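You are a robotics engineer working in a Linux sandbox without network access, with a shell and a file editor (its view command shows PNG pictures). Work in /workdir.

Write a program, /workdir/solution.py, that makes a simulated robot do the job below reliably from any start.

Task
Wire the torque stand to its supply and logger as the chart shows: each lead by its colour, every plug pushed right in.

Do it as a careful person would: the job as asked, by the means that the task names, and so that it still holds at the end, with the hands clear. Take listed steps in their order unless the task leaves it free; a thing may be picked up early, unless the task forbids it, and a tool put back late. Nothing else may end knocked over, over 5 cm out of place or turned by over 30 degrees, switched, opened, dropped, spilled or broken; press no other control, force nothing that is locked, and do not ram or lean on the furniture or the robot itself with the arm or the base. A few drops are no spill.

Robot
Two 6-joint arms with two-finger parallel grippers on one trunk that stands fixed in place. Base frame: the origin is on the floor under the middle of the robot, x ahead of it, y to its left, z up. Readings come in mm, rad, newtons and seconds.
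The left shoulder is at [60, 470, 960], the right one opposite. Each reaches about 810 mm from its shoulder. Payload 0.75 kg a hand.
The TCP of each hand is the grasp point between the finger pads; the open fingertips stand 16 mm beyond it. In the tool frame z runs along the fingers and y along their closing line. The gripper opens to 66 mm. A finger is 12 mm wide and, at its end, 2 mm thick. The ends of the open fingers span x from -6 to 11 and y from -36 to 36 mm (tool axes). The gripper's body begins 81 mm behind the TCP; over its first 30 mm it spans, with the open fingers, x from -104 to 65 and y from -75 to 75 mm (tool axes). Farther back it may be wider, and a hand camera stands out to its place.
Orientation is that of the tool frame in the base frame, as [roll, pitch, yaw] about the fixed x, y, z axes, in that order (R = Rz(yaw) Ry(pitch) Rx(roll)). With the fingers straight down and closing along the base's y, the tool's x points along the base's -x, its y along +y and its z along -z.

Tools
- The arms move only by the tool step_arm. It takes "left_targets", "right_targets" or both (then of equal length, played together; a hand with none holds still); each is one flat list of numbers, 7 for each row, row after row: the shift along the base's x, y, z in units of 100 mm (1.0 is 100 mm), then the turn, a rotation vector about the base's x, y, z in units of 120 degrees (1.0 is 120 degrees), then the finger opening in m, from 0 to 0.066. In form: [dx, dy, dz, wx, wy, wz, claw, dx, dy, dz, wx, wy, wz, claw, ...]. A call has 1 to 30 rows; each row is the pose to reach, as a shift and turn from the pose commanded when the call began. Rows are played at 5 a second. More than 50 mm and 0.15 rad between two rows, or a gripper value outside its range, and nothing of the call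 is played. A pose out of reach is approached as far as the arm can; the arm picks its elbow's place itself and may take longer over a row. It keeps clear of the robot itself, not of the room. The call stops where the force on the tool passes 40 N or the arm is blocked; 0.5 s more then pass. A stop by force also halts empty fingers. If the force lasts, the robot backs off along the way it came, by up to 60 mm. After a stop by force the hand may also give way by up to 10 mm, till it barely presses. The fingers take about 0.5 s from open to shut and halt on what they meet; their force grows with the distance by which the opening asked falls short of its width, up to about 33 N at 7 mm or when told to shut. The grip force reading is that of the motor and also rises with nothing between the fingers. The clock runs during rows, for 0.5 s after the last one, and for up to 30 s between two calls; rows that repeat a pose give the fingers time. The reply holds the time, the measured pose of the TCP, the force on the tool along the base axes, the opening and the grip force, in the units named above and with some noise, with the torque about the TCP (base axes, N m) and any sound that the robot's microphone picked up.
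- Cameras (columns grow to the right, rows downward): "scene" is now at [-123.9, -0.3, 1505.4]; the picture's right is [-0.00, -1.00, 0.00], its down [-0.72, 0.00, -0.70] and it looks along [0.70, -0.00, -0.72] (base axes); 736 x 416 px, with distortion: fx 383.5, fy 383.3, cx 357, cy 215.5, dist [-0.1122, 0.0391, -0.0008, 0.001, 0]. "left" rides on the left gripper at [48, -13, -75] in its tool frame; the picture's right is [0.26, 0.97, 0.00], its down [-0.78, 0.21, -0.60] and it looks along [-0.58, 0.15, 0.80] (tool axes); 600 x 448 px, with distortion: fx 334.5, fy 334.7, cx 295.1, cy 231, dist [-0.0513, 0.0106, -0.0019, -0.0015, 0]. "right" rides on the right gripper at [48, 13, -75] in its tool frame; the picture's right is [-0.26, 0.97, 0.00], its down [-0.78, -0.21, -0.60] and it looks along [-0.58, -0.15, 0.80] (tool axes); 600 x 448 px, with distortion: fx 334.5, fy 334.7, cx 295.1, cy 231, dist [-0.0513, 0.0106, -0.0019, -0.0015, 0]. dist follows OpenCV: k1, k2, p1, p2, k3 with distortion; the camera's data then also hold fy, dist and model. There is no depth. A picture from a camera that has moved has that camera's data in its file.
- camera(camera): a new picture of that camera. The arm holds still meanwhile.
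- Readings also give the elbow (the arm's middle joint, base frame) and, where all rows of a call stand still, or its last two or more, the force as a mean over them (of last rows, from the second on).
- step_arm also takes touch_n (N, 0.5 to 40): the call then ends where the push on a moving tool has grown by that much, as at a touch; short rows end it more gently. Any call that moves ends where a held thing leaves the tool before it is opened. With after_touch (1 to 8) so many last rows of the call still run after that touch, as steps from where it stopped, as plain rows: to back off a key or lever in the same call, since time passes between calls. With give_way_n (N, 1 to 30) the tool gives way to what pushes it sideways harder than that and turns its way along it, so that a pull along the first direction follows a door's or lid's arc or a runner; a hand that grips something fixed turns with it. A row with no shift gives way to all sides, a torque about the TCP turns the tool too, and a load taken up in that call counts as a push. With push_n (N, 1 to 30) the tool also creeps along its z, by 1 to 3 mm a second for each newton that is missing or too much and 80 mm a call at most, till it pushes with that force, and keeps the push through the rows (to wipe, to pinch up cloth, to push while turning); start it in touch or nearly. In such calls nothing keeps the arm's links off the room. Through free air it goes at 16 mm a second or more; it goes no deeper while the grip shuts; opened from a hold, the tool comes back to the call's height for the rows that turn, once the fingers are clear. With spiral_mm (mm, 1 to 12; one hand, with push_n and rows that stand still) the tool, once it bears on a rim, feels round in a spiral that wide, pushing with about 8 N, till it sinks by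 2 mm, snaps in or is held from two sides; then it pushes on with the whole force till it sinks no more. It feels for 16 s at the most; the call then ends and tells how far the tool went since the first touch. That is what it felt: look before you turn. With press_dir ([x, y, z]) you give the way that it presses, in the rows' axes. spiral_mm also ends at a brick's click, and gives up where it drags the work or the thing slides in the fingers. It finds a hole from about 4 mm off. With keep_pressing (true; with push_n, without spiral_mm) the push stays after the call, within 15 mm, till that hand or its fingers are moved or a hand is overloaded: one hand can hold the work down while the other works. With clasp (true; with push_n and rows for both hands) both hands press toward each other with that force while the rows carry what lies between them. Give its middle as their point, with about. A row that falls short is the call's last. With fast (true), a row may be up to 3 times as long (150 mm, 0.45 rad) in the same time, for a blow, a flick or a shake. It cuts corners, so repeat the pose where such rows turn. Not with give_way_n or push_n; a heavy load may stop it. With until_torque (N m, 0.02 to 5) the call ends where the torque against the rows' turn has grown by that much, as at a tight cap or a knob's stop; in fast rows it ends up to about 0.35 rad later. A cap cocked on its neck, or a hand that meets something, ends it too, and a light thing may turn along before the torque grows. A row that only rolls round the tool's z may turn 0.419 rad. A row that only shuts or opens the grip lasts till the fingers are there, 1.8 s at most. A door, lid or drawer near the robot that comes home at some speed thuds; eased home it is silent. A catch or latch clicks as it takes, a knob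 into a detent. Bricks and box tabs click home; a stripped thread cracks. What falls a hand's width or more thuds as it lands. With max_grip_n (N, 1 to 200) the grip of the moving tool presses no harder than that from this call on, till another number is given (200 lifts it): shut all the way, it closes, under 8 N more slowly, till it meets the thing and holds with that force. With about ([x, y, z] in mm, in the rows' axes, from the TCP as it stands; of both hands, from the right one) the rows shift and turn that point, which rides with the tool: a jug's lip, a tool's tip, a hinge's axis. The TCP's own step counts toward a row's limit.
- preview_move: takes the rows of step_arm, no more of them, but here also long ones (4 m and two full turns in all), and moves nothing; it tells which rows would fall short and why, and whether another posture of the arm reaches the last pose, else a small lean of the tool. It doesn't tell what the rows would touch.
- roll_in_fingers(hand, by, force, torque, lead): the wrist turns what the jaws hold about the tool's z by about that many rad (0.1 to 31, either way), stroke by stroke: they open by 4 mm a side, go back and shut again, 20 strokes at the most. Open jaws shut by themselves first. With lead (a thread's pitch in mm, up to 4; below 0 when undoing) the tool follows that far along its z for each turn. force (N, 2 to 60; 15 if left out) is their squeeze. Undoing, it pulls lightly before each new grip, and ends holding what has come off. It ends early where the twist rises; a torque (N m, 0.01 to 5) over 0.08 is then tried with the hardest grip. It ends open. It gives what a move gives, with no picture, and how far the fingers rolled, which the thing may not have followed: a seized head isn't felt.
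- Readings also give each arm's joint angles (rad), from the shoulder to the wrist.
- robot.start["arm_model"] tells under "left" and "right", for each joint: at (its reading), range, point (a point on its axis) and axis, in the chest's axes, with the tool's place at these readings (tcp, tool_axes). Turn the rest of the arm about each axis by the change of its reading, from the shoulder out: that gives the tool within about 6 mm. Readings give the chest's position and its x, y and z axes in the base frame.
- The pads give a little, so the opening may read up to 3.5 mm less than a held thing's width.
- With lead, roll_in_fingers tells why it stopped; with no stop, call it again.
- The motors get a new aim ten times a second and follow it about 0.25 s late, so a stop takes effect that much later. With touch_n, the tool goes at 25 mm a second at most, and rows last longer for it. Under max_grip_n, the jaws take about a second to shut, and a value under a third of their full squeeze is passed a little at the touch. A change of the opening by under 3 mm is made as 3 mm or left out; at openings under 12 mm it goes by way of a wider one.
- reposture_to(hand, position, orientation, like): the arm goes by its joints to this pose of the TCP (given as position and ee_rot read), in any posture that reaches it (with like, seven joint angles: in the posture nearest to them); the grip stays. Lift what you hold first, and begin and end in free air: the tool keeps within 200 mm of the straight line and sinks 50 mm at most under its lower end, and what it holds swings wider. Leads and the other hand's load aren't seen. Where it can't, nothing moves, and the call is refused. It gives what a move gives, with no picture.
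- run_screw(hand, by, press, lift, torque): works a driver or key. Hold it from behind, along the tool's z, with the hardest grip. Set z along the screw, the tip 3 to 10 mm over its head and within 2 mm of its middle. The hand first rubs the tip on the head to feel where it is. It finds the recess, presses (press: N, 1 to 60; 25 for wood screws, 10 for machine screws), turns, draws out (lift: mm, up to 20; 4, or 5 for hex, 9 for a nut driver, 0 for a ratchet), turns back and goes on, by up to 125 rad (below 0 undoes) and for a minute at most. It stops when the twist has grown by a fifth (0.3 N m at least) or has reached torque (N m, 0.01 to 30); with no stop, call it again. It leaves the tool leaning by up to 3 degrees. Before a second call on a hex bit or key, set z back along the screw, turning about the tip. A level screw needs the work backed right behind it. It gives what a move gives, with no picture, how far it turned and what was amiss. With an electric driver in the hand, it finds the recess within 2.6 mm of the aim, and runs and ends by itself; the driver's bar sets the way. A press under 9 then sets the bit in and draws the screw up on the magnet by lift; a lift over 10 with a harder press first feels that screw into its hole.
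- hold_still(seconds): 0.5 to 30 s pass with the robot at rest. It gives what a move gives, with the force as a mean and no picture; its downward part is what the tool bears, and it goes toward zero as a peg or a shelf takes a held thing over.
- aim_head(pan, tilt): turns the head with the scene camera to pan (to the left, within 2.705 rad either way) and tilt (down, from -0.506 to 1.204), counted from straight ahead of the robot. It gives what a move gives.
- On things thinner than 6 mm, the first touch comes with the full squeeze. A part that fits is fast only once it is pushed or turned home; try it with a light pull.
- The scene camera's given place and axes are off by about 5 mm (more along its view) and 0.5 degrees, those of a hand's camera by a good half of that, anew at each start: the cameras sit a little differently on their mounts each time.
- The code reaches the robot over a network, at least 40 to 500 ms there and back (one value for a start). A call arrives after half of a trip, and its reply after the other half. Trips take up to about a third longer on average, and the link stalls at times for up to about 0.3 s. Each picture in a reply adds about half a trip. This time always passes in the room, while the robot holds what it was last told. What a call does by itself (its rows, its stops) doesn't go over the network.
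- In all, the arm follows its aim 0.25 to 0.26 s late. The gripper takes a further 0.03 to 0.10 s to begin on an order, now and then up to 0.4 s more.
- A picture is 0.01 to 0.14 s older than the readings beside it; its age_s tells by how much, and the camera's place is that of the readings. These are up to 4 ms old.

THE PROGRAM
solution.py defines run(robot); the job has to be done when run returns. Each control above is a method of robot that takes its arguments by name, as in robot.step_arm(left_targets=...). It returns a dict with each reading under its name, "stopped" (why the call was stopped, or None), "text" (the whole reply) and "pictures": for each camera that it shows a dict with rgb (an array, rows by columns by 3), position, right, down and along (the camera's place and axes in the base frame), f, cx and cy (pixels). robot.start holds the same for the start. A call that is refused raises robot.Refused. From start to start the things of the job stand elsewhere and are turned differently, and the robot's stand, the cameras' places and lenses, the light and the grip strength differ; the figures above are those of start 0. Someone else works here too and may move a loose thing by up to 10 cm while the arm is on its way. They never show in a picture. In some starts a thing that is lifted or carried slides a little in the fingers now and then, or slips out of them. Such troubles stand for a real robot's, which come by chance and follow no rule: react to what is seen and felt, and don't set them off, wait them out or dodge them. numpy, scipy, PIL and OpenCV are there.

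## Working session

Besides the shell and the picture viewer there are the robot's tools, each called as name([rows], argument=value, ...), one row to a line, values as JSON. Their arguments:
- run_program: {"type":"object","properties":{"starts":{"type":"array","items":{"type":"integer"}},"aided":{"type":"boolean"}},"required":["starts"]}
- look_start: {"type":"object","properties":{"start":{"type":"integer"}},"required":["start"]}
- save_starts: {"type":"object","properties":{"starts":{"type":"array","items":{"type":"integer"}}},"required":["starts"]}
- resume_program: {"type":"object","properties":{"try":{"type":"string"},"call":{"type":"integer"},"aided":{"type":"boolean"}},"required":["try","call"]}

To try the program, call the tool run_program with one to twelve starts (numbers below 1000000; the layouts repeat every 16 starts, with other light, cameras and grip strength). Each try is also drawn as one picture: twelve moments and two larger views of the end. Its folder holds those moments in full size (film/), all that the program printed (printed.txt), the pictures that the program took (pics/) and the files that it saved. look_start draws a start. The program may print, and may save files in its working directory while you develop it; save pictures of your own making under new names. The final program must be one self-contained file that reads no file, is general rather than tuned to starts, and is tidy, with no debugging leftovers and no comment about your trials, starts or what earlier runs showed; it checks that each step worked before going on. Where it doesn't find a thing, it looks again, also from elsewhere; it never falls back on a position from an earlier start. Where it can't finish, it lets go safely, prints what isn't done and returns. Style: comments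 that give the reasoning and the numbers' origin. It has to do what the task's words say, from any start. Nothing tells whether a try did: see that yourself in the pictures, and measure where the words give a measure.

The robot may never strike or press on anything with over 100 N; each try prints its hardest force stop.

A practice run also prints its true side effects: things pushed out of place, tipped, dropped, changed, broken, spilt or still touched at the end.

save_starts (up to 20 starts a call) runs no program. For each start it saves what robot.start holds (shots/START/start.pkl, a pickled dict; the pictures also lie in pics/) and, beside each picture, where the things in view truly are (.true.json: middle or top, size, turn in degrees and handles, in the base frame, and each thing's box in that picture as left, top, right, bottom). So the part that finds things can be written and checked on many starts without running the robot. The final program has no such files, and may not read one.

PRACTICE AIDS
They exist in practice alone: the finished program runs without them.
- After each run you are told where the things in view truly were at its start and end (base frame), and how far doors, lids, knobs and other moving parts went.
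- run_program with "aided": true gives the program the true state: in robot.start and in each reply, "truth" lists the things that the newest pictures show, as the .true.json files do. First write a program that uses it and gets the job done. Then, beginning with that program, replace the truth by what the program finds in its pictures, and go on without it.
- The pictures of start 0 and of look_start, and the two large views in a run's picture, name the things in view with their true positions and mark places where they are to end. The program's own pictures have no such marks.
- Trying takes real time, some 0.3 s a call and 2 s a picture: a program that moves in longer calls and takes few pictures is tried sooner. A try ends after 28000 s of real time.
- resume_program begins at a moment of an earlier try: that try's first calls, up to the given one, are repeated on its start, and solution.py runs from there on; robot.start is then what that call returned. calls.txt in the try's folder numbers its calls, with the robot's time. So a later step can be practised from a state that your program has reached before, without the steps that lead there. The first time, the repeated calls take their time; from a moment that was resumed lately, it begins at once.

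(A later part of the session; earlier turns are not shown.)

```bash
cd /workdir; cat src/30_arm.py src/40_boxes.py
```

```text
# ---------------------------------------------------------------- the arms

OPEN = 0.066                # finger openings, in m as the robot takes them
SHUT = 0.0

# Friction holds a joint until its command is this far past it, either way from a middle value that
# gravity sets. These are first guesses; each arm goes on learning them from its own moves.
SLACK_MIDDLE = np.array([0.0, -0.019, -0.005, 0.0, 0.0, 0.0])
SLACK_HALF = np.array([0.0025, 0.017, 0.006, 0.008, 0.005, 0.009])


class Arm:
    """One arm, steered by its joints. Its `grip` frame has the tool's axes and lies between the fingertips' ends."""

    def __init__(self, robot, hand):
        self.robot, self.hand = robot, hand
        self.side = 1 if hand == "left" else -1
        self.chain = Chain(robot.start, hand)
        self.claw = OPEN
        self.take_in(robot.start)
        self.command = self.read_pose
        self.slack_middle, self.slack_half = SLACK_MIDDLE.copy(), SLACK_HALF.copy()
        self.given_mount = self.read_pose.inverse() @ View(robot.start["pictures"][hand]).pose
        # What the calibration finds: the joints' zero errors, the camera's place and the fingertips' place.
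        self.zero = np.zeros(6)
        self.mount = self.given_mount
        self.tips = Pose((4.0, 0.0, 16.0))

    def take_in(self, reply):
        hand = self.hand
        self.reply = reply
        self.read_pose = Pose(reply[hand + "_position"], Rotation.from_euler("xyz", reply[hand + "_ee_rot"]).as_matrix())
        # The pose is given more finely than the joint angles, so these are worked out from it.
        coarse = np.array(reply[hand + "_joint angles"])[Chain.USED]
        fine = self.chain.solve(self.read_pose, coarse)
        self.q = fine if fine is not None and np.abs(fine - coarse).max() < 0.03 else coarse
        self.width = reply[hand + "_width"]
        self.force = np.array(reply.get(hand + "_mean force", reply[hand + "_ft_force"]), float)

    def grip(self, q=None):
        return self.chain.pose((self.q if q is None else q) + self.zero) @ self.tips

    def joints_for(self, grip, near=None):
        """The joint readings at which the fingertips truly have this pose, or None."""
        tool = grip @ self.tips.inverse()
        q = self.chain.posture(tool) if near is None else self.chain.solve(tool, near + self.zero)
        return None if q is None or self.chain.room(q - self.zero) < 0 else q - self.zero

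    def look(self):
        """A picture from the hand, with the calibrated pose of its camera."""
        view = View(self.robot.camera(camera=self.hand)["pictures"][self.hand])
        q = self.chain.solve(view.pose @ self.given_mount.inverse(), self.q)
        view.arm, view.width, view.q = self, self.width, self.q if q is None else q
        view.pose = self.chain.pose(view.q + self.zero) @ self.mount
        return view

    def play(self, commands, rest=2, **options):
        """Send joint commands as rows of step_arm; `rest` rows more let the arm settle and average the force."""
        poses = [self.chain.pose(q) for q in commands] or [self.command]
        poses += poses[-1:] * rest
        while poses:
            # A row may be 50 mm and 0.15 rad long, and a call 30 rows.
            batch, last = [], self.command
            while poses and len(batch) < 30:
                shift, rotation = poses[0].p - last.p, turn_vector(poses[0].R @ last.R.T)
                part = min(1.0, 48 / (norm(shift) + 1e-9), 0.14 / (norm(rotation) + 1e-9))
                last = poses.pop(0) if part == 1 else Pose(last.p + part * shift, turn(part * rotation) @ last.R)
                batch.append(last)
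            rows = [np.r_[(pose.p - self.command.p) / 100, turn_vector(pose.R @ self.command.R.T) / np.radians(120),
                          self.claw] for pose in batch]
            targets = [round(float(value), 7) for value in np.concatenate(rows)]
            self.take_in(self.robot.step_arm(**{self.hand + "_targets": targets}, **options))
            if self.reply["stopped"] or "out of reach" in self.reply["text"]:
                # The robot has then put its command where the hand is.
                self.command = self.read_pose
                return False
            self.command = last
        return True

    def move(self, path, learn=True):
        """Go through joint postures. Each command leads its joint by the slack in the way that it moves."""
        commands, before = [], self.q
        for q in path:
            way = np.clip((q - before) / 0.0007, -1, 1)
            lead = self.slack_middle + way * self.slack_half
            count = int(np.ceil(max(np.abs(q - before).max() / 0.1, 1e-6)))
            commands += [before + (q - before) * i / count + lead for i in range(1, count + 1)]
            before = q
        began = path[-2] if len(path) > 1 else self.q
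        if not self.play(commands):
            raise Trouble(f"the {self.hand} arm was stopped: {self.reply['stopped'] or 'out of reach'}")
        if learn:
            # A joint that has moved rests at the edge of its slack, which shows where that edge is.
            moved = (np.abs(way) == 1) & ((self.q - began) * way > 0.002)
            surprise = np.clip(commands[-1] - self.q - lead, -0.015, 0.015) * moved
            self.slack_middle += 0.25 * surprise
            self.slack_half = np.maximum(self.slack_half + 0.15 * surprise * way, 0.001)

    def line(self, goal, start=None, step=20.0):
        """The postures along a straight line to a pose of the grip."""
        q = self.q if start is None else start
        here = self.grip(q)
        rotation = turn_vector(goal.R @ here.R.T)
        count = int(np.ceil(max(norm(goal.p - here.p) / step, norm(rotation) / 0.15, 1e-6)))
        path = []
        for part in np.arange(1, count + 1) / count:
            q = self.joints_for(Pose(here.p + part * (goal.p - here.p), turn(part * rotation) @ here.R), q)
            if q is None:
                raise Trouble(f"the {self.hand} arm does not reach")
            path.append(q)
        return path

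    def slide(self, goal, step=20.0, learn=True):
        self.move(self.line(goal, step=step), learn)

    def set_claw(self, opening):
        self.claw = opening
        self.play([], rest=4)

    @property
    def parking(self):
        """A posture out to the side and up, clear of the bench and of the head's view."""
        return self.chain.posture(Pose((250, 480 * self.side, 1080), hand_axes(0.0)))

    def settle_command(self):
        """At the parking place: name a pose outright, so that the robot's command is known exactly."""
        q = self.parking
        pose = self.chain.pose(q)
        self.take_in(self.robot.reposture_to(
            hand=self.hand, position=pose.p.tolist(), orientation=Rotation.from_matrix(pose.R).as_euler("xyz").tolist(),
            like=np.insert(q, 2, 0).tolist()))
        self.command = pose


# ---------------------------------------------------------------- finding the boxes


def panel_points(right_up):
    right_up = np.asarray(right_up, float).reshape(-1, 2)
    return np.c_[np.zeros(len(right_up)), -right_up[:, 0], right_up[:, 1] + SOCKET_HEIGHT]


def box_pattern(box):
    """Points in a box's frame that look light (1) or dark (0) from the head: the panel and what borders it."""
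    edge, top = box.half_width, box.height

    def patch(value, xs, ys, zs):
        grid = np.stack(np.meshgrid(xs, ys, zs), -1).reshape(-1, 3)
        return np.c_[grid, np.full(len(grid), value)]

    across = np.linspace(12 - edge, edge - 12, 9)
    parts = [patch(1, [0], across, [14, 25, 51]), patch(1, [0], [12 - edge, edge - 12], [20, 32, 42]),
             patch(0, [-3, -12], across, [0]), patch(0, [0], [-edge - 7, edge + 7], [10, 20, 30])]
    if box.name != "STAND":
        parts += [patch(0, [0], [22, 40, 58, 76], [93]), patch(1, [0], across[:4], [77])]
    parts.append(patch(box.name == "SUPPLY", [10, 25], across, [top]))
    return np.vstack(parts)


def grid(xs, ys):
    return np.stack(np.meshgrid(xs, ys), -1).reshape(-1, 2)


def find_row(view):
    """The pose of the row of boxes (that of the stand) from the head's picture, to about a centimetre, or None."""
    light = cv2.GaussianBlur(np.sqrt(view.rgb.min(2)), (0, 0), 0.8)
    patterns = [box_pattern(box) + [*box.place, 0, 0] for box in BOXES]

    def match(pattern, places, yaw):
        points = np.c_[places, np.full(len(places), BENCH_HEIGHT)][:, None] + pattern[:, :3] @ turn(Z * yaw).T
        seen = np.nan_to_num(view.sample(view.project(points), light))
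        seen -= seen.mean(1, keepdims=True)
        wanted = pattern[:, 3] - pattern[:, 3].mean()
        return seen @ wanted / (norm(wanted) * np.sqrt((seen ** 2).sum(1) + len(wanted)))

    # First coarsely over all that the arms could reach, then finely round the best place.
    place, yaw = np.array([520.0, 0.0]), 0.0
    for places, yaws in ((grid(np.arange(-180, 181, 8), np.arange(-240, 241, 12)), np.arange(-0.4, 0.41, 0.025)),
                         (grid(np.arange(-12, 13, 1), np.arange(-16, 17, 1)), np.arange(-0.03, 0.031, 0.005))):
        score = np.array([np.mean([match(pattern, place + places, yaw + more) for pattern in patterns], 0)
                          for more in yaws])
        a, b = np.unravel_index(score.argmax(), score.shape)
        place, yaw = place + places[b], yaw + yaws[a]
    return flat_pose(*place, BENCH_HEIGHT, yaw) if score.max() > 0.6 else None


def dark_marks(view):
    """The centroids of small dark marks on a light, colourless ground: letters and sockets."""
    grey = view.rgb.mean(2)
    disk = cv2.getStructuringElement(cv2.MORPH_ELLIPSE, (25, 25))
    ground = cv2.blur(cv2.morphologyEx(cv2.GaussianBlur(grey, (0, 0), 1), cv2.MORPH_CLOSE, disk), (5, 5))
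    ink = np.clip((0.85 - grey / (ground + 1)) / 0.5, 0, 1)
    dark = grey < 0.6 * cv2.dilate(ground, np.ones((5, 5)))
    _, labels, stats, _ = cv2.connectedComponentsWithStats(dark.astype(np.uint8))
    marks = []
    for label, (x, y, w, h, area) in enumerate(stats):
        if not 8 <= area <= 1500 or max(w, h) > 70 or min(x, y, grey.shape[1] - x - w, grey.shape[0] - y - h) < 4:
            continue
        window = np.s_[y - 4:y + h + 4, x - 4:x + w + 4]
        own = (labels[window] == label).astype(np.uint8)
        near, wide = (cv2.dilate(own, np.ones((size, size))) > 0 for size in (3, 7))
        ring = view.rgb[window][wide & ~near & (labels[window] == 0)]
        if len(ring) < 5:
            continue
        around = np.median(ring, 0)
        if around.min() < 40 or around.min() < 0.7 * around.max():
            continue
        weight = ink[window] * near + 1e-9
        rows, columns = np.mgrid[window]
        marks.append((np.average(columns, weights=weight), np.average(rows, weights=weight)))
    return np.array(marks).reshape(-1, 2)


def match_panel(view, marks, box, pose, reach):
    """Which of a panel's marks lie where in the picture, if the panel is within `reach` of `pose`; or None."""
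    if len(marks) < 8:
        return None
    local = pose.inverse()
    eye, rays = local(view.pose.p), view.rays(marks) @ local.R.T
    flat = (eye - rays * (eye[0] / np.maximum(rays[:, :1], 1e-3)))[:, 1:] * [-1, 1]
    tree = cKDTree(flat)
    # Every pairing of a seen mark with a known one votes for a shift, at several turns, sizes and shears.
    middle, best = box.marks.mean(0), (0,)
    for angle in np.arange(-0.1, 0.11, 0.02):
        for size in np.arange(0.88, 1.13, 0.02):
            for shear in (-0.07, 0.0, 0.07):
                known = middle + (box.marks - middle) @ (size * np.array([[1, angle], [shear - angle, 1]]))
                shifts = (flat[:, None] - known).reshape(-1, 2)
                shifts = shifts[np.abs(shifts).max(1) < reach]
                if len(shifts) > 6:
                    votes = np.maximum(0, 1 - ((shifts[:, None] - shifts) ** 2).sum(2) / 6).sum(1)
                    if votes.max() > best[0]:
                        best = (votes.max(), known + shifts[votes.argmax()])
    if best[0] < 5.5:
        return None
    distance, index = tree.query(best[1])
    good, points, six = distance < 2, pose(panel_points(box.marks)), np.zeros(6)
    for gate in (3.0, 1.5, 0.7):
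        six = robust_fit(lambda six: np.r_[
            (view.project(points[good], view.pose @ nudge(six)) - marks[index[good]]).ravel(),
            six / [50, 50, 50, 0.25, 0.25, 0.25]], six, gate / 2)
        distance, index = cKDTree(marks).query(view.project(points, view.pose @ nudge(six)))
        good = distance < gate
        if good.sum() < 8:
            return None
    return panel_points(box.marks)[good], marks[index[good]]
```

```bash
cd /workdir; cat src/50_calib.py src/60_clear.py src/80_plan.py
```

```text
# ---------------------------------------------------------------- calibration

# What the calibrated readings still miss from one posture to the next, as shifts and turns of the hand.
POSE_NOISE = np.array([0.4, 0.4, 0.4, 0.003, 0.003, 0.003])
PIXEL_NOISE = 0.2


class Calibration:
    """Finds the joints' zero errors, the cameras' mounts and the boxes' poses together, from views of the panels."""

    # How far each may be off: per arm six joints, the camera's shift and its turn, after the robot's
    # description; the row's x, y, z and yaw from the head's view; and each box's x, y and yaw in the row.
    SPREAD = np.r_[([0.04] * 6 + [5] * 3 + [0.007] * 3) * 2, [12, 12, 1.5, 0.02], [2, 2, 0.005] * 3]

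    def __init__(self, arms, row):
        self.arms, self.first_row = arms, row
        self.sightings = []
        self.values = np.zeros(len(self.SPREAD))
        self.boxes = self.unpack(self.values)[1]

    @property
    def bench(self):
        return self.boxes[0].p[2]

    def unpack(self, values):
        values = values * self.SPREAD
        arms = {arm: (part[:6], arm.given_mount @ nudge(part[6:]))
                for arm, part in zip(self.arms, values[:24].reshape(2, 12))}
        row = self.first_row @ flat_pose(*values[24:28])
        boxes = [row @ flat_pose(box.place[0] + x, box.place[1] + y, 0, yaw)
                 for box, (x, y, yaw) in zip(BOXES, values[28:].reshape(3, 3))]
        return arms, boxes

    def add(self, view, reach):
        """Take in the panels that a picture shows; tells which they are."""
        marks = dark_marks(view)
        found = {i: match for i, (box, pose) in enumerate(zip(BOXES, self.boxes))
                 if (match := match_panel(view, marks, box, pose, reach)) is not None}
        if found:
            # All marks of a view share the error of its pose, so that part of their misfit counts less.
            points = np.vstack([self.boxes[i](local) for i, (local, _) in found.items()])
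            hand = view.arm.grip(view.q)
            spread = np.array([(view.project(points, hand @ nudge(six) @ hand.inverse() @ view.pose)
                                - view.project(points)).ravel() for six in np.diag(POSE_NOISE)])
            covariance = spread.T @ spread + PIXEL_NOISE ** 2 * np.eye(points.size // 3 * 2)
            self.sightings.append((view, found, np.linalg.inv(np.linalg.cholesky(covariance))))
            self.solve()
        return list(found)

    def misfits(self, values):
        arms, boxes = self.unpack(values)
        out = []
        for view, found, whiten in self.sightings:
            zero, mount = arms[view.arm]
            pose = view.arm.chain.pose(view.q + zero) @ mount
            out.append(whiten @ np.concatenate([(view.project(boxes[i](local), pose) - pixels).ravel()
                                                for i, (local, pixels) in found.items()]))
        return out

    def solve(self):
        self.values = least_squares(lambda values: np.concatenate(self.misfits(values) + [values]),
                                    self.values, max_nfev=8).x
        arms, self.boxes = self.unpack(self.values)
        for arm, (zero, mount) in arms.items():
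            arm.zero, arm.mount = zero, mount



def calibrate(arm, calibration):
    """Show the stand and the arm's own box to its camera from postures that differ as much as possible."""
    # Where to aim: a box and a spot left of its middle (mirrored for the right arm), yaw, tilt and roll.
    aims = list(product(((1 - arm.side, 25), (1 - arm.side, -25), (1, 55), (1, 15)),
                        (0.0, -0.45, -0.9, 0.45), (0.8, 0.55, 0.3), (0.0, -0.4, 0.4)))

    def postures(distance, margin):
        for (box, spot), yaw, tilt, roll in aims:
            aim = calibration.boxes[box] @ flat_pose(0, spot * arm.side, 40 + margin / 2, yaw * arm.side)
            grip = aim @ Pose((-distance, 0, 0), hand_axes(tilt, roll * arm.side))
            if clearance(grip(hand_points(66)), calibration.boxes) > margin:
                q = arm.joints_for(grip)
                if q is not None and arm.chain.room(q) > 0.1:
                    yield q

    tried, good = [], 0
    while good < 11 and len(tried) < 20:
        # Until two views have told where the panel is, the hand may be 25 mm from where it is thought.
        rough = good < 2
        choice = list(postures(125, 50) if rough else postures((60, 95)[good % 2], 20))
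        if not choice:
            break
        # The three big joints turn through smaller angles than the wrist, so they count more.
        q = max(choice, key=lambda q: min((norm((q - old) * [4, 4, 4, 1, 2, 1]) for old in tried), default=0))
        tried.append(q)
        try:
            travel(arm, q, calibration.boxes, 30 if rough else 10)
        except Trouble:
            continue
        good += bool(calibration.add(arm.look(), 45 if rough else 20))
    return good


# ---------------------------------------------------------------- keeping clear


def hand_points(opening):
    """Points on the hand's outside, in the grip frame, for a finger opening in mm.

    The fingertips' ends are left out, since they are meant to touch. The figures are those of the
    robot's description, and for the fingers those of side views from the other hand.
    """
    half = opening / 2
    slabs = [(-18, -12, 10, half + 10), (-36, -18, 13, half + 18), (-70, -29, 22, half + 27),      # fingers
             (-97, -26, 20, 75), (-127, -26, 20, 75),                                              # rail
             (-82, 28, 52, 36), (-112, 35, 68, 36),                                                # camera
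             (-112, -108, -60, 26), (-170, -108, 30, 35)]                                          # bracket
    return np.array([(x, y, z) for z, x0, x1, wide in slabs
                     for x in (x0, (x0 + x1) / 2, x1) for y in np.linspace(-wide, wide, 5)])


def block_distance(points, low, high):
    """How far each point is outside a block; below 0 inside it."""
    out = np.maximum(np.subtract(low, points), np.subtract(points, high))
    return np.linalg.norm(np.maximum(out, 0), axis=1) + np.minimum(out.max(1), 0)


def clearance(points, boxes):
    """The least distance of some points from the boxes, the chart behind them and the robot's own stand."""
    # The robot keeps its hands off its base plate and shoulders by its readings, so these are drawn 10 mm larger.
    mirrored = np.c_[points[:, 0], np.abs(points[:, 1]), points[:, 2]]
    least = min(block_distance(mirrored, (-500, -1, 0), (183, 900, 846)).min(),
                block_distance(mirrored, (-500, 370, 0), (165, 570, 1000)).min())
    for box, pose in zip(BOXES, boxes):
        local = pose.inverse()(points)
        blocks = [((0, -box.half_width, -50), (box.depth, box.half_width, box.height))]
        if box.name == "STAND":
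            blocks += [((35, -115, -50), (150, 115, 150)), ((150, -330, -50), (400, 330, 500))]
        least = min([least] + [block_distance(local, low, high).min() for low, high in blocks])
    return least


def way_is_clear(arm, postures, boxes, margin, floor):
    """Whether the hand keeps `margin` from the boxes and its fingertips `floor` over the bench between the postures."""
    points, bench = hand_points(max(arm.width, arm.claw * 1000)), boxes[0].p[2]
    for a, b in zip(postures, postures[1:]):
        for part in np.linspace(0, 1, int(np.abs(b - a).max() / 0.06) + 3)[1:-1]:
            grip = arm.grip(a + part * (b - a))
            hand = grip(points)
            if clearance(hand, boxes) < margin or min(grip.p[2], hand[:, 2].min()) < bench + floor:
                return False
    return True


def travel(arm, goal, boxes, margin=10.0, floor=25.0):
    """Go to a posture by the joints: directly if that is clear, else by places farther back and higher."""

    def withdrawn(q, back, up):
        grip = arm.grip(q)
        return arm.joints_for(grip.shifted(up * Z - back * boxes[1].R[:, 0]), q) if back or up else q

    for back, up in ((0, 0), (0, 30), (25, 30), (0, 70), (45, 60), (20, 120), (70, 110), (30, 180)):
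        between = [withdrawn(q, back, up) for q in (arm.q, goal)]
        if all(q is not None for q in between) and way_is_clear(arm, between, boxes, margin, floor):
            return arm.move(between + [goal] if back or up else [goal])
    raise Trouble(f"no clear way for the {arm.hand} arm")


# ---------------------------------------------------------------- choosing grasps

GRIP_AT = 13.0              # the fingers take the body this far behind its front face
GRASP_OPENING = 0.027       # 7 mm to spare on each side, and 10 mm from the other plug of a pair
HOVER = 65.0                # the first look at a plug is from this far back along the fingers


def grasp_on(tilt, roll, backward):
    """The grip's pose in the frame of a lying plug, with the fingertips' lowest corner just over the bench."""
    corner = 5 * abs(np.sin(tilt)) * np.cos(roll) + (BODY_WIDTH / 2 + 1.6) * abs(np.sin(roll))
    depth = (BODY_WIDTH / 2 - 0.5 - corner) / (np.cos(tilt) * np.cos(roll))
    return Pose((-GRIP_AT, 0, 0), turn(Z * np.pi * backward) @ hand_axes(tilt, roll)) @ Pose((0, 0, depth))
```

```bash
cd /workdir; cat src/70_plugs.py; cat dev/wrap.py dev/x1.py dev/build.py
```

```text
# ---------------------------------------------------------------- seeing plugs

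# A plug's frame lies in the middle of its body's front face, with x along the pin. The body is an
# octagon, and a cone leads from it to the cord. The sizes were fitted to close pictures.
BODY_WIDTH, BODY_LENGTH, PLUG_LENGTH = 13.0, 27.0, 39.5
CONE_RADII = (4.4, 2.8)
CORD_RADIUS = 2.0
PINS = {"red": (10.0, 2.0), "blue": (10.0, 2.0),              # length and radius
        "black": (14.0, 1.3), "yellow": (14.0, 1.3), "white": (14.0, 1.3)}


def prism(sides, *rings):
    """The corners of a body of rings (x, radius) round the x axis, with a flat side down."""
    angles = (np.arange(sides) + 0.5) * 2 * np.pi / sides
    return np.array([(x, radius * np.sin(a), radius * np.cos(a)) for x, radius in rings for a in angles])


def plug_pieces(colour):
    """Body, cone, pin and the first stretch of cord."""
    corner, (length, radius) = BODY_WIDTH / 2 / np.cos(np.pi / 8), PINS[colour]
    return [prism(8, (0, corner), (-BODY_LENGTH, corner)),
            prism(24, (-BODY_LENGTH, CONE_RADII[0]), (-PLUG_LENGTH, CONE_RADII[1])),
            prism(16, (0, radius), (length - 1, radius), (length, radius - 1)),
            prism(12, (-PLUG_LENGTH, CORD_RADIUS + 0.2), (-PLUG_LENGTH - 12, CORD_RADIUS + 1))]


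def finger_pieces(opening):
    """The last 36 mm of the left and the right finger in the grip frame, as fitted to their outlines."""
    finger = np.array([(-5, 0, 0), (5, 0, 0), (-5, 1.64, 0), (5, 1.64, 0),
                       (-17, 3.27, -36), (-17, 3.67, -36), (12.4, 3.67, -36), (12.4, 17.1, -36)])
    return [(finger + Y * opening / 2) * [1, side, 1] for side in (1, -1)]


def ramp(value, low, high):
    return np.clip((value - low) / (high - low), 0, 1)


def greenness(rgb):
    """How much a colour looks like the bench's mat, from 0 to 1."""
    r, g, b = np.moveaxis(rgb + 4, -1, 0)
    return ramp(g / r, 1.15, 1.35) * ramp(g / b, 1.03, 1.15)


def likeness(rgb, colour, mat):
    """How much each pixel looks like a plug of this colour, from 0 to 1; `mat` is the mat's brightness."""
    r, g, b = np.moveaxis(rgb + 6, -1, 0)
    top, least = np.maximum(np.maximum(r, g), b), np.minimum(np.minimum(r, g), b)
    if colour == "red":
        return ramp(r / np.maximum(g, b), 1.3, 2.0)
    if colour == "blue":
        return ramp(b / r, 1.4, 2.0) * ramp(b / g, 1.05, 1.35)
    if colour == "yellow":
        return ramp(g / b, 1.6, 2.3) * ramp(r / g, 0.8, 1.0) * ramp(g / r, 0.5, 0.65)
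    if colour == "white":
        return ramp(least / top, 0.6, 0.75) * ramp(top / mat, 0.6, 0.9)
    return (1 - greenness(rgb)) * ramp(least / top, 0.45, 0.6) * (1 - ramp(top / mat, 0.6, 0.9))


def mat_brightness(view):
    green = view.rgb[::4, ::4][greenness(view.rgb[::4, ::4]) > 0.9]
    return float(np.percentile(green[:, 1], 65)) if len(green) > 50 else 110.0


def inside(pixels, corners, margin):
    """Which pixels lie within `margin` of the convex hull of some corners."""
    hull = cv2.convexHull(np.float32(corners))
    return np.array([cv2.pointPolygonTest(hull, (float(x), float(y)), True) > -margin for x, y in pixels], bool)


def outline(view, pieces, used, covers=(), gap=2.0):
    """Points along the joint outline of convex pieces.

    Gives each point as weights of all the pieces' corners, and its outward normal in the picture.
    `covers` are further pieces that may hide the outline.
    """
    corners = [view.project(piece) for piece in list(pieces) + list(covers)]
    first = np.cumsum([0] + [len(piece) for piece in pieces])
    weights, normals = [], []
    for k in used:
        a = cv2.convexHull(np.float32(corners[k]), returnPoints=False).ravel()
        b = np.roll(a, -1)
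        edges = corners[k][b] - corners[k][a]
        lengths = np.linalg.norm(edges, axis=1) + 1e-9
        ends = np.cumsum(lengths)
        along = np.arange(gap / 2, ends[-1], gap)
        edge = np.searchsorted(ends, along)
        part = 1 - (ends[edge] - along) / lengths[edge]
        pixels = corners[k][a[edge]] + part[:, None] * edges[edge]
        free = np.ones(len(along), bool)
        for m, other in enumerate(corners):
            if m != k:
                free &= ~inside(pixels, other, 2.0)
        weight = np.zeros((len(along), first[-1]))
        weight[np.arange(len(along)), first[k] + a[edge]] = 1 - part
        weight[np.arange(len(along)), first[k] + b[edge]] = part
        normal = edges[edge, ::-1] * [1, -1] / lengths[edge, None]
        normal *= np.sign(((pixels - corners[k].mean(0)) * normal).sum(1))[:, None]
        weights.append(weight[free])
        normals.append(normal[free])
    return np.vstack(weights), np.vstack(normals)


def find_edges(view, pixels, normals, reach, belongs):
    """Where along each normal a thing ends, to a fraction of a pixel; nan where no such edge shows.

    `belongs` tells of colours how much they look like the thing.
    """
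    if not len(pixels):
        return np.zeros(0)
    steps = np.arange(-reach - 3, reach + 3.01, 0.5)
    profile = view.sample(pixels[:, None] + steps[:, None] * normals[:, None])
    windows = np.lib.stride_tricks.sliding_window_view(np.nan_to_num(profile), 13, axis=1)
    own, beyond = windows[..., :3].mean(-1), windows[..., -3:].mean(-1)
    # The best place is where the thing's colour ends and the colour changes fastest.
    drop = belongs(own) - belongs(beyond)
    change = np.linalg.norm(windows[..., 4] - windows[..., 8], axis=-1)
    best = (ramp(drop, 0.2, 0.6) * change * (1 - 0.3 * (steps[6:-6] / reach) ** 2)).argmax(1)
    pick = np.arange(len(pixels)), best
    contrast = own[pick] - beyond[pick]
    # A blurred edge mixes two colours: summing the thing's share over the window tells where it lies.
    share = np.einsum("ncs,nc->ns", windows[pick] - beyond[pick][..., None], contrast)
    share /= (contrast ** 2).sum(1)[:, None] + 1e-6
    offset = (share[:, 2:-2].sum(1) - 4.5) / 2
    good = ((drop[pick] > 0.35) & (np.linalg.norm(contrast, axis=1) > 14) & (np.abs(offset) < 1)
            & np.isfinite(profile).all((1, 2)))
    return np.where(good, steps[6:-6][best] + offset, np.nan)


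Fit = namedtuple("Fit", "pose share covariance")


def fit_outline(view, pieces, used, belongs, pose, spread, covers=(), reaches=(8, 4, 2, 1.5)):
    """Refine a pose until the pieces' outline lies on the picture's edges.

    `spread` is how far the pose may be off, as three shifts and three turns in its own axes. Gives the
    pose, the share of the outline that was found there, and the covariance of those six.
    """
    corners, spread, values = np.vstack(pieces), np.array(spread, float), np.zeros(6)
    for reach in reaches:
        now = pose @ nudge(values * spread)
        weights, normals = outline(view, [now(piece) for piece in pieces], used, covers)
        points = weights @ corners
        pixels = view.project(now(points))
        found = find_edges(view, pixels, normals, reach, belongs)
        ok = np.isfinite(found)
        if ok.sum() < 12:
            return Fit(pose, 0.0, np.diag(spread ** 2))
        edges = pixels[ok] + found[ok, None] * normals[ok]

        def misses(values):
            return ((view.project((pose @ nudge(values * spread))(points[ok])) - edges) * normals[ok]).sum(1)

        for _ in range(6):
            miss = misses(values)
            J = np.array([(misses(values + step) - miss) / 1e-3 for step in np.eye(6) * 1e-3]).T
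            # Neighbouring points err alike, so each counts as if it were a pixel off; far ones count less.
            weight = 1 / (1 + (miss / (0.25 * reach)) ** 2)
            information = (J.T * weight) @ J + np.eye(6)
            values = values - np.linalg.solve(information, (J.T * weight) @ miss + values)
    share = np.sum(np.abs(misses(values)) < 0.8) / len(pixels)
    return Fit(pose @ nudge(values * spread), float(share), np.linalg.inv(information) * np.outer(spread, spread))


def fingers_in(view):
    return [view.arm.grip(view.q)(piece) for piece in finger_pieces(view.width)]


def fit_plug(view, colour, pose, spread, held=False, reaches=(8, 4, 2, 1.5)):
    mat = mat_brightness(view)

    def plastic(rgb):
        return likeness(rgb, colour, mat)

    # Of a held plug, only the finger on the camera's side hides a part.
    covers = fingers_in(view)
    if held:
        covers = [covers[int(view.arm.mount.p[1] < 0)]]
    # The pin mirrors its surroundings, so only body and cone are fitted.
    return fit_outline(view, plug_pieces(colour), (0, 1), plastic, pose, spread, covers, reaches)


def fit_fingertips(view):
    """Where the fingertips are as the camera sees them against the mat."""
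    mat = mat_brightness(view)
    # Farther up, the fingers curve away from the simple wedges, so only their last 28 mm are used.
    pieces = [np.vstack([piece[:4], piece[[0, 2, 1, 3]] + (piece[4:] - piece[[0, 2, 1, 3]]) * 0.78])
              for piece in finger_pieces(view.width)]
    return fit_outline(view, pieces, (0, 1), lambda rgb: likeness(rgb, "black", mat), view.arm.grip(view.q),
                       [3, 3, 3, 0.003, 0.003, 0.003], reaches=(20, 10, 5, 2.5, 1.5))


# What speaks for a plug at a place, as (x, y, weight) in its frame: its colour on body, cone and cord,
# and none of it beside and ahead. Seen at a slant the body looks wider, hence the room round it.
PLUG_PATTERN = np.array(
    [(x, y, 1 / 12) for x in (-3, -10, -17, -24) for y in (-4, 0, 4)] + [(x, 0, 0.1) for x in (-33, -40, -48)]
    + [(x, side * y, -0.09) for x, y in ((-3, 12), (-13, 12), (-24, 12), (-38, 8), (-48, 8)) for side in (1, -1)]
    + [(x, y, -0.1) for x, y in ((10, 5), (10, -5), (14, 0), (21, 0), (27, 0))])

# How each colour differs from the mat in the head's pictures, in units of the mat's green.
FAR_COLOURS = {"red": (1.6, -0.6, -0.35), "blue": (0.0, 0.05, 1.4), "black": (-0.33, -0.67, -0.48),
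               "yellow": (2.2, 1.35, -0.15), "white": (1.9, 1.45, 1.7)}

Sighting = namedtuple("Sighting", "pose score")


def far_likeness(view, colour):
    """The share of a colour in each pixel. From the head a cord is under two pixels wide and mixes with the mat."""
    green = np.float32(greenness(view.rgb) > 0.9)
    cover = cv2.GaussianBlur(green, (0, 0), 7) + 1e-4
    mat = cv2.GaussianBlur(view.rgb * green[..., None], (0, 0), 7) / cover[..., None] + 1
    change, wanted = (view.rgb - mat) / mat[..., 1:2], np.array(FAR_COLOURS[colour])
    share = change @ wanted / (wanted @ wanted)
    agreement = share * norm(wanted) / (np.linalg.norm(change, axis=2) + 1e-3)
    share = np.clip(share, 0, 1.1) * ramp(agreement, 0.8, 0.93)
    return np.float32(np.where(cover > 0.15, share, np.nan))


def search_plugs(view, chance, places, height):
    """The likeliest plugs at some places on a level plane, best first. `chance` is the picture's likeness."""
    places = np.c_[places, np.full(len(places), height)]
    likely = view.sample(view.project(places), chance) > 0.45
    places = places[likely][::1 + likely.sum() // 2500]
    if not len(places):
        return []
    pattern = np.c_[PLUG_PATTERN[:, :2] + [BODY_LENGTH / 2, 0], np.zeros(len(PLUG_PATTERN))]
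    yaws = np.radians(np.arange(-180, 180, 6))
    scores = np.array([np.nan_to_num(view.sample(view.project(places[:, None] + pattern @ turn(Z * yaw).T), chance), nan=0.4)
                       @ PLUG_PATTERN[:, 2] for yaw in yaws])
    score, yaw, found = scores.max(0), yaws[scores.argmax(0)], []
    while len(found) < 5 and score.max() > 0.3:
        i = score.argmax()
        found.append(Sighting(flat_pose(*places[i], yaw[i]) @ Pose((BODY_LENGTH / 2, 0, 0)), float(score[i])))
        score[np.linalg.norm(places - places[i], axis=1) < 17] = 0
    return found


def plugs_from_head(view, colour, row):
    """Plugs on the strip of bench between its front edge and the panels; `row` is the stand's pose in this view."""
    places = grid(np.arange(-BENCH_FRONT, -8, 2.0), np.arange(-640, 640, 2.0))
    places = row(np.c_[places, np.zeros(len(places))])[:, :2]
    return search_plugs(view, far_likeness(view, colour), places, row.p[2] + BODY_WIDTH / 2)


def plugs_from_hand(view, colour, near, radius, bench):
    """Plugs within some distance of a place, each fitted to its outline, the nearest first."""
    chance = np.float32(likeness(view.rgb, colour, mat_brightness(view)))
    # What the fingers hide is unknown. Above their ends they go on as a fan out of the picture.
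    for piece in fingers_in(view):
        corners = view.project(piece)
        cv2.fillConvexPoly(chance, np.int32(cv2.convexHull(np.float32(
            np.vstack([corners, 4 * corners[4:] - 3 * corners[:4].mean(0)])))), np.nan)
    step = 1.0 + radius / 40
    places = grid(*[np.arange(-radius, radius + 1, step)] * 2)
    places = places[np.linalg.norm(places, axis=1) <= radius] + near[:2]
    found = []
    for seen in search_plugs(view, chance, places, bench + BODY_WIDTH / 2)[:3]:
        if seen.score > 0.55:
            fit = fit_plug(view, colour, seen.pose, [4, 4, 2.5, 0.2, 0.06, 0.15], reaches=(12, 8, 4, 2, 1.5))
            if fit.share > 0.4:
                found.append(fit)
    return sorted(found, key=lambda fit: norm(body_middle(fit.pose)[:2] - near[:2]))


def body_middle(plug):
    return plug((-BODY_LENGTH / 2, 0, 0))

import pickle as _pk, time as _tm, traceback as _tb, builtins as _bi
_out=[]; _log=[]
def note(*a): _out.append('[%d] '%(len(_log)-1)+" ".join(np.array2string(x,precision=2,suppress_small=True,max_line_width=200) if isinstance(x,np.ndarray) else '%.2f'%x if isinstance(x,(float,np.floating)) else str(x) for x in a))
def print(*a): note('PRINT',*a); _bi.print(*a)
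class _Proxy:
    def __init__(s, robot): s._r=robot; s.start=robot.start; s.Refused=robot.Refused; _log.append(('start',None,robot.start)); s.last=robot.start
    def __getattr__(s, name):
        def f(**kw):
            r=getattr(s._r,name)(**kw); s.last=r
            k=dict(r)
            if k.get('pictures'): k['pictures']={c:{**p,'rgb':None} for c,p in k['pictures'].items()}
            _log.append((name,kw,k))
            if r.get('stopped'): note('STOPPED',r['stopped'][:150])
            for l in r.get('text','').split('\n'):
                if any(w in l for w in ('sound','click','thud','heard','microphone','snap','out of reach')): note('TEXT',l[:200])
            return r
        return f
_run=run
def run(robot):
    t=_tm.time()
    try: _run(_Proxy(robot))
    except Exception: note(_tb.format_exc()); _bi.print(_tb.format_exc()[-600:])
    finally:
        note('real',_tm.time()-t,'cpu',_tm.process_time())
        _pk.dump(_log,open('log.pkl','wb')); open('out.txt','w').write('\n'.join(_out)+'\n')
def run(robot):
    arms=[Arm(robot,h) for h in ('left','right')]
    for a in arms: a.move([a.parking],learn=False); a.settle_command()
    robot.aim_head(pan=0.,tilt=0.85)
    r=robot.camera(camera='scene'); scene=View(r['pictures']['scene']); truth=r['truth']
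    boxes,sc=find_boxes(scene); note('boxes',*[np.r_[b.p[:2],np.degrees(b.yaw)] for b in boxes],sc)
    cal=Calibration(arms,boxes)
    for a in arms:
        n=calibrate(a,cal); note(a.hand,'views',n,'zero',a.zero*1000,'mount',cal.values[6:12]*5 if a.side>0 else cal.values[18:24]*5)
        travel(a,a.parking,cal.boxes)
    note('boxes',*[np.r_[b.p,np.degrees(b.yaw)] for b in cal.boxes]); note('rms',max([m.std() for m in cal.misfits(cal.values)]))
    todo=[t for t in truth if 'plug' in t['name']]
    for a in arms:
        a.set_claw(0.027)
        for t in list(todo):
            if a.side>0 and t['name'][:3] in ('yel','whi'): continue
            c=t['name'].split()[0]
            P=flat_pose(*t['centre'],np.radians(t['yaw']+(-90 if c in ('red','blue') else 90)))@Pose((20-PINS[c][0]/2,0,0)); best=None
            for back,roll,tilt in product((0,1),(0,.15,-.15,.3,-.3),(.35,.45,.28)):
                G=P@grasp_on(tilt,roll,back); q=a.joints_for(G)
                if q is not None and a.joints_for(G@Pose((0,0,-65))) is not None and clearance(G(hand_points(28)),cal.boxes)>4: best=G; break
            if best is None or back or roll: note(a.hand,t['name'],t['centre'],t['yaw'],None if best is None else (back,roll,tilt))
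            if best is None: continue
            todo.remove(t)
            try:
                travel(a,a.joints_for(best@Pose((0,0,-65))),cal.boxes,3); a.look(); _log[-1][2]['target']=t
                a.slide(best@Pose((0,0,-24))); a.look(); _log[-1][2]['target']=t
                a.slide(best@Pose((0,0,-65)))
            except Trouble as e: note(e)
        travel(a,a.parking,cal.boxes,3)
import sys, glob
# build.py [extra dev files...] -> solution.py
parts=sorted(glob.glob('/workdir/src/*.py'))
txt=''.join(open(p).read() for p in parts).rstrip()+'\n'
open('/workdir/dev/prog.py','w').write(txt)
if sys.argv[1:]==['final']: open('/workdir/solution.py','w').write(txt)
elif sys.argv[1:]: open('/workdir/solution.py','w').write(txt+'\n'+''.join(open('/workdir/dev/'+f).read()+'\n' for f in sys.argv[1:]+['wrap.py']))
```

```bash
cd /workdir/dev; cat ed.py replay.py off.py sc.py lg.py mont.py t10.py t11.py; ls ../runs; tail -30 ../runs/014_start8/out.txt
```

```text
def sub(f,a,b):
    f='/workdir/'+f; s=open(f).read(); assert a in s,(f,a); open(f,'w').write(s.replace(a,b))
def between(f,a,b,new):
    f='/workdir/'+f; s=open(f).read(); i=s.index(a); j=s.index(b,i) if b else len(s); open(f,'w').write(s[:i]+new+s[j:])
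import sys,pickle,glob,numpy as np,cv2; sys.path.insert(0,'/workdir/dev')
class End(BaseException): pass
def load(run):
    L=pickle.load(open(run+'/log.pkl','rb'))
    files=[f for f in sorted(glob.glob(run+'/pics/*.png'),key=lambda f:int(f.split('/')[-1].split('_')[0])) if not f.split('/')[-1].startswith('000_')]
    cams=[e for e in L[1:] if e[2].get('pictures')]
    assert len(cams)==len(files),(len(cams),len(files))
    for e,f in zip(cams,files): e[2]['file']=f
    return L
def pic(e):
    (c,p),=e[2]['pictures'].items(); return {**p,'rgb':cv2.imread(e[2]['file'])[...,::-1].copy()}
class Replay:
    class Refused(Exception): pass
    def __init__(s,run,upto=10**9): s.L=load(run); s.start=s.L[0][2]; s.i=0; s.upto=min(upto,len(s.L)-1)
    def __getattr__(s,name):
        def f(**kw):
            if s.i>=s.upto: raise End()
            s.i+=1; n,k,r=s.L[s.i]
            if n!=name or set(k)!=set(kw): print('DIVERGED at',s.i,n,name); raise End()
            if r.get('pictures'): r={**r,'pictures':{list(r['pictures'])[0]:pic(s.L[s.i])}}
            return r
        return f
import sys,os; sys.path.insert(0,'/workdir/dev')
from replay import *
import prog; from prog import *
np.set_printoptions(precision=2,suppress=True,linewidth=220)
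class Fake:
    def __init__(s,st): s.start=st
    def camera(s,camera): return {'pictures':{camera:pic(s.e)}}
def session(run,ncal=11,fresh=False):
    "calibrates offline; returns arms, cal, L and a function giving the view of call i"
    L=load(run); rob=Fake(L[0][2]); A={h:Arm(rob,h) for h in ('left','right')}
    def view(i):
        h=L[i][1]['camera']
        if h=='scene': return View(pic(L[i]))
        j=max(k for k in range(i) if 'left_position' in L[k][2]); A[h].take_in(L[j][2]); rob.e=L[i]; return A[h].look()
    cams=[i for i,e in enumerate(L) if e[0]=='camera']; f=run+'/cal.pkl'
    if os.path.exists(f) and not fresh:
        boxes,values=pickle.load(open(f,'rb')); cal=Calibration(list(A.values()),Pose(*boxes)); cal.values=values
        arms,cal.boxes=cal.unpack(values)
        for a,(z,m) in arms.items(): a.zero,a.mount=z,m
    else:
        cal=Calibration(list(A.values()),find_row(view(cams[0])))
        for h in A:
            g=0
            for i in cams:
                if L[i][1]['camera']==h and g<ncal and 'target' not in L[i][2]: g+=bool(cal.add(view(i),45 if g<2 else 20))
        pickle.dump(((cal.first_row.p,cal.first_row.R),cal.values),open(f,'wb'))
    return A,cal,L,view
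def true_pose(t): return flat_pose(*t['centre'],np.radians(t['yaw']+(-90 if t['name'][:3] in ('red','blu') else 90)))
def crop(v,c,r,z,polys=(),dots=(),gain=1.):
    x,y=int(c[0])-r,int(c[1])-r; M=np.array([[z,0,-z*x+(z-1)/2],[0,z,-z*y+(z-1)/2]],float)
    im=cv2.warpAffine(np.clip(v.rgb[...,::-1]*gain,0,255).astype(np.uint8),M,(int(2*r*z),int(2*r*z)),flags=cv2.INTER_CUBIC)
    for p in polys: cv2.polylines(im,[np.int32((cv2.convexHull(np.float32(p))[:,0]@M[:,:2].T+M[:,2])*16)],True,(255,0,255),1,16,4)
    for p in dots: cv2.circle(im,tuple(np.int32((M[:,:2]@p+M[:,2])*16)),16,(0,255,255),-1,16,4)
    return im[::-1,::-1].copy() if hasattr(v,'arm') else im
def sheet(ims,cols,f='/workdir/tmp/a.png'):
    ims=list(ims); ims+=[ims[0]*0]*(-len(ims)%cols); cv2.imwrite(f,np.vstack([np.hstack(ims[i:i+cols]) for i in range(0,len(ims),cols)]))
from off import *
import json
def scenes():
    for s in range(16):
        run=f'runs/004_start{s}' if s<7 else f'runs/014_start{s}'
        L=pickle.load(open(run+'/log.pkl','rb')) if s<7 else load(run)
        e=[e for e in L if e[0]=='camera' and e[1]['camera']=='scene'][0]
        v=View(e[2]['pictures']['scene'] if s<7 else pic(e))
        T=e[2].get('truth')
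        if T is None:
            T={(t['name'],tuple(t['centre'])):t for f in glob.glob(f'shots/{s}/pics/*.true.json') for t in json.load(open(f))['things']}.values()
        yield s,v,[t for t in T if 'plug' in t['name']]
def ortho(v,im=None,step=1.5,x0=580,x1=220,y0=520,y1=-480):
    x,y=np.meshgrid(np.arange(x0,x1,-step),np.arange(y0,y1,-step),indexing='ij')
    return np.nan_to_num(v.sample(v.project(np.stack([x,y,x*0+746],-1)),im))
if __name__=='__main__':
    C={c:[] for c in CHART}; ims=[]
    for s,v,T in scenes():
        w=np.float32(greenness(v.rgb)>.9); bg=cv2.GaussianBlur(v.rgb*w[...,None],(0,0),7)/(cv2.GaussianBlur(w,(0,0),7)[...,None]+1e-4)
        for t in T:
            c=t['name'].split()[0]; u,w_=np.int32(v.project(t['centre'])+.5); win=np.s_[w_-5:w_+6,u-5:u+6]
            d=((v.rgb-bg)/bg[...,1:2])[win].reshape(-1,3); k=dict(red=[1,-1,0],blue=[-.3,-.3,1],yellow=[1,.3,-1],white=[1,.5,1],black=[-.5,-1,-.5])[c]
            C[c].append(d[np.argsort(d@k)[-6:]].mean(0))
        print(s,len(T),bg[int(v.project([400,0,740])[1]),370],end='; ')
        if s in (2,5,10,12,14,15): ims.append(np.uint8(ortho(v)[...,::-1]))
    for c in C: print(c,np.percentile(C[c],[10,50,90],axis=0).tolist().__repr__()[:0],*np.percentile(C[c],[10,50,90],axis=0))
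    sheet(ims,2)
import sys,pickle,numpy as np
np.set_printoptions(precision=2,suppress=True,linewidth=200)
L=pickle.load(open(sys.argv[1]+'/log.pkl','rb')); a,b=int(sys.argv[2]),int(sys.argv[3])
for i in range(a,min(b+1,len(L))):
    n,kw,r=L[i]
    if n=='step_arm':
        h='left' if 'left_targets' in kw else 'right'
        print(i,h[0],len(kw[h+'_targets'])//7,'t',r['time'],r[h+'_position'],np.array(r[h+'_joint angles'])[[0,1,3,4,5,6]],'F',r.get(h+'_mean force',r[h+'_ft_force']),'w',r[h+'_width'],(r['stopped'] or '')[:60])
    else: print(i,n,kw if n!='camera' else kw['camera'])
import sys, glob, cv2, numpy as np
# mont.py out cols scale files...
out, cols, sc = sys.argv[1], int(sys.argv[2]), float(sys.argv[3])
ims=[]
for f in sys.argv[4:]:
    im=cv2.imread(f)
    if f.endswith(('_left.png','_right.png')): im=im[::-1,::-1].copy()
    im=cv2.resize(im,None,fx=sc,fy=sc,interpolation=cv2.INTER_AREA if sc<1 else cv2.INTER_CUBIC)
    cv2.putText(im,'/'.join(f.split('/')[1::2])[:-4],(3,12),0,0.4,(0,255,255),1)
    ims.append(im)
h=max(i.shape[0] for i in ims); w=max(i.shape[1] for i in ims)
rows=(len(ims)+cols-1)//cols
M=np.zeros((rows*h,cols*w,3),np.uint8)
for k,i in enumerate(ims): M[k//cols*h:k//cols*h+i.shape[0],k%cols*w:k%cols*w+i.shape[1]]=i
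cv2.imwrite(out,M)
from off import *
import collections
runs=['runs/012_start0']+[f'runs/014_start{s}' for s in range(8,16)]; ims=[]; ALL=collections.defaultdict(list)
for run in runs:
    A,cal,L,view=session(run); R=collections.defaultdict(list); F=collections.defaultdict(list)
    for i in [i for i,e in enumerate(L) if 'target' in e[2]]:
        v=view(i); t=L[i][2]['target']; c=t['name'].split()[0]; P=(true_pose(t)@Pose((19.75-PINS[c][0]/2,0,0))).shifted(Z*(cal.bench-740+2.5+.5))
        f=fit_plug(v,c,P,[3,3,3,.1,.03,.1],reaches=(12,8,4,2,1.5)); d=(f.pose.p-P.p)
        R[c,v.arm.hand[0]].append(np.r_[(P.inverse()@f.pose).p[0],d,f.share]); ALL[c].append(R[c,v.arm.hand[0]][-1])
        if f.share<.6 and len(ims)<12: ims.append(crop(v,v.project(P([-13,0,0])),70,1.8,polys=[v.project(f.pose(x)) for x in plug_pieces(c)[:2]]))
        ff=fit_fingertips(v); F[v.arm.hand[0]].append(np.r_[v.arm.grip(v.q).inverse()(ff.pose.p),ff.share])
    print(run[5:],'z %.1f'%cal.bench,' '.join(f'{c[:3]}{h}'+str(np.median(r,0)[1:4].round(1)).replace('  ',' ') for (c,h),r in R.items()))
    print('     fingers',*[f'{h} {np.median(r,0)} mad {np.median(np.abs(r-np.median(r,0)),0)[:3]}' for h,r in F.items()])
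for c in ALL: print(c,np.median(ALL[c],0),np.percentile(np.array(ALL[c])[:,4],[0,10]))
sheet(ims,6)
from sc import *
import time
for s,v,T in scenes():
    row=find_row(v); out=[]; D=[]; t0=time.time()
    for c in CHART:
        S=plugs_from_head(v,c,row); P=[true_pose(t)@Pose((19.75-PINS[c][0]/2,0,0)) for t in T if t['name'].startswith(c)]
        for k in S[:2]:
            p=min(P,key=lambda p:norm(p.p-k.pose.p)); D.append(np.r_[(body_middle(k.pose)-body_middle(p))[:2],np.degrees(wrap(k.pose.yaw-p.yaw))])
        out.append(c[:3]+' '+' '.join('%.2f'%k.score for k in S[:3]))
    D=np.array(D); m=np.median(D,0); print(s,row.p[:2],'%.1f'%np.degrees(row.yaw),'off',m[:2].round(),'worst',np.abs(D-m).max(0).round(),' | '.join(out),'%.1fs'%(time.time()-t0))
002_start1
003_start0
004_start0
004_start1
004_start2
004_start3
004_start4
004_start5
004_start6
004_start7
005_start0
006_start0
007_start0
007_start16
008_start0
009_start0
009_start16
009_start32
010_start0
011_start0
011_start7
012_start0
012_start7
013_start7
014_start10
014_start11
014_start12
014_start13
014_start14
014_start15
014_start7
014_start8
014_start9
[6] boxes [511.29 263.64   0.  ] [514.5   6.    0. ] [ 525.21 -257.64    0.  ] 0.83
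[32] left views 11 zero [ 18.2   -2.55   5.46 -46.45 -11.93  -6.18] mount [-3.78 -0.13 -4.9   0.45  2.39  2.28]
[60] right views 11 zero [-10.63  -7.77   9.39  23.77  -4.42   8.83] mount [-2.58  2.36 -2.85 -3.02 -0.42  0.16]
[61] boxes [524.12 261.45 736.72   0.05] [526.18   0.08 736.72   0.1 ] [ 522.48 -261.62  736.72    0.12]
[61] rms 1.01
[77] left blue plug [468.0, 180.0, 746.0] 0.00 (0, 0.3, 0.35)
[82] left black plug [440.0, 0.0, 746.0] 22.00 (1, 0, 0.35)
[87] left black plug [476.0, 15.0, 746.0] 22.00 (1, 0, 0.35)
[99] right yellow plug [473.0, -140.0, 746.0] -30.00 (0, -0.15, 0.45)
[115] real 217.30 cpu 18.56
```

View /workdir/start0/pics/000_scene.png

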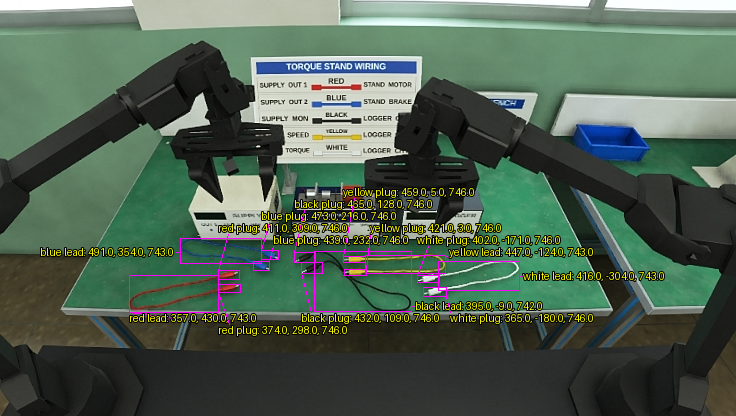

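```bash
cd /workdir; ls runs/006_start0/pics/*.png | tr '\n' ' '; python3 dev/mont.py tmp/a.png 2 1 $(ls runs/006_start0/pics/*left.png | tail -4)
```

```text
runs/006_start0/pics/022_scene.png runs/006_start0/pics/024_left.png runs/006_start0/pics/026_left.png runs/006_start0/pics/028_left.png runs/006_start0/pics/030_left.png runs/006_start0/pics/033_left.png runs/006_start0/pics/035_right.png runs/006_start0/pics/038_left.png runs/006_start0/pics/039_right.png runs/006_start0/pics/041_left.png runs/006_start0/pics/042_right.png runs/006_start0/pics/044_left.png runs/006_start0/pics/047_left.png runs/006_start0/pics/048_right.png 
```

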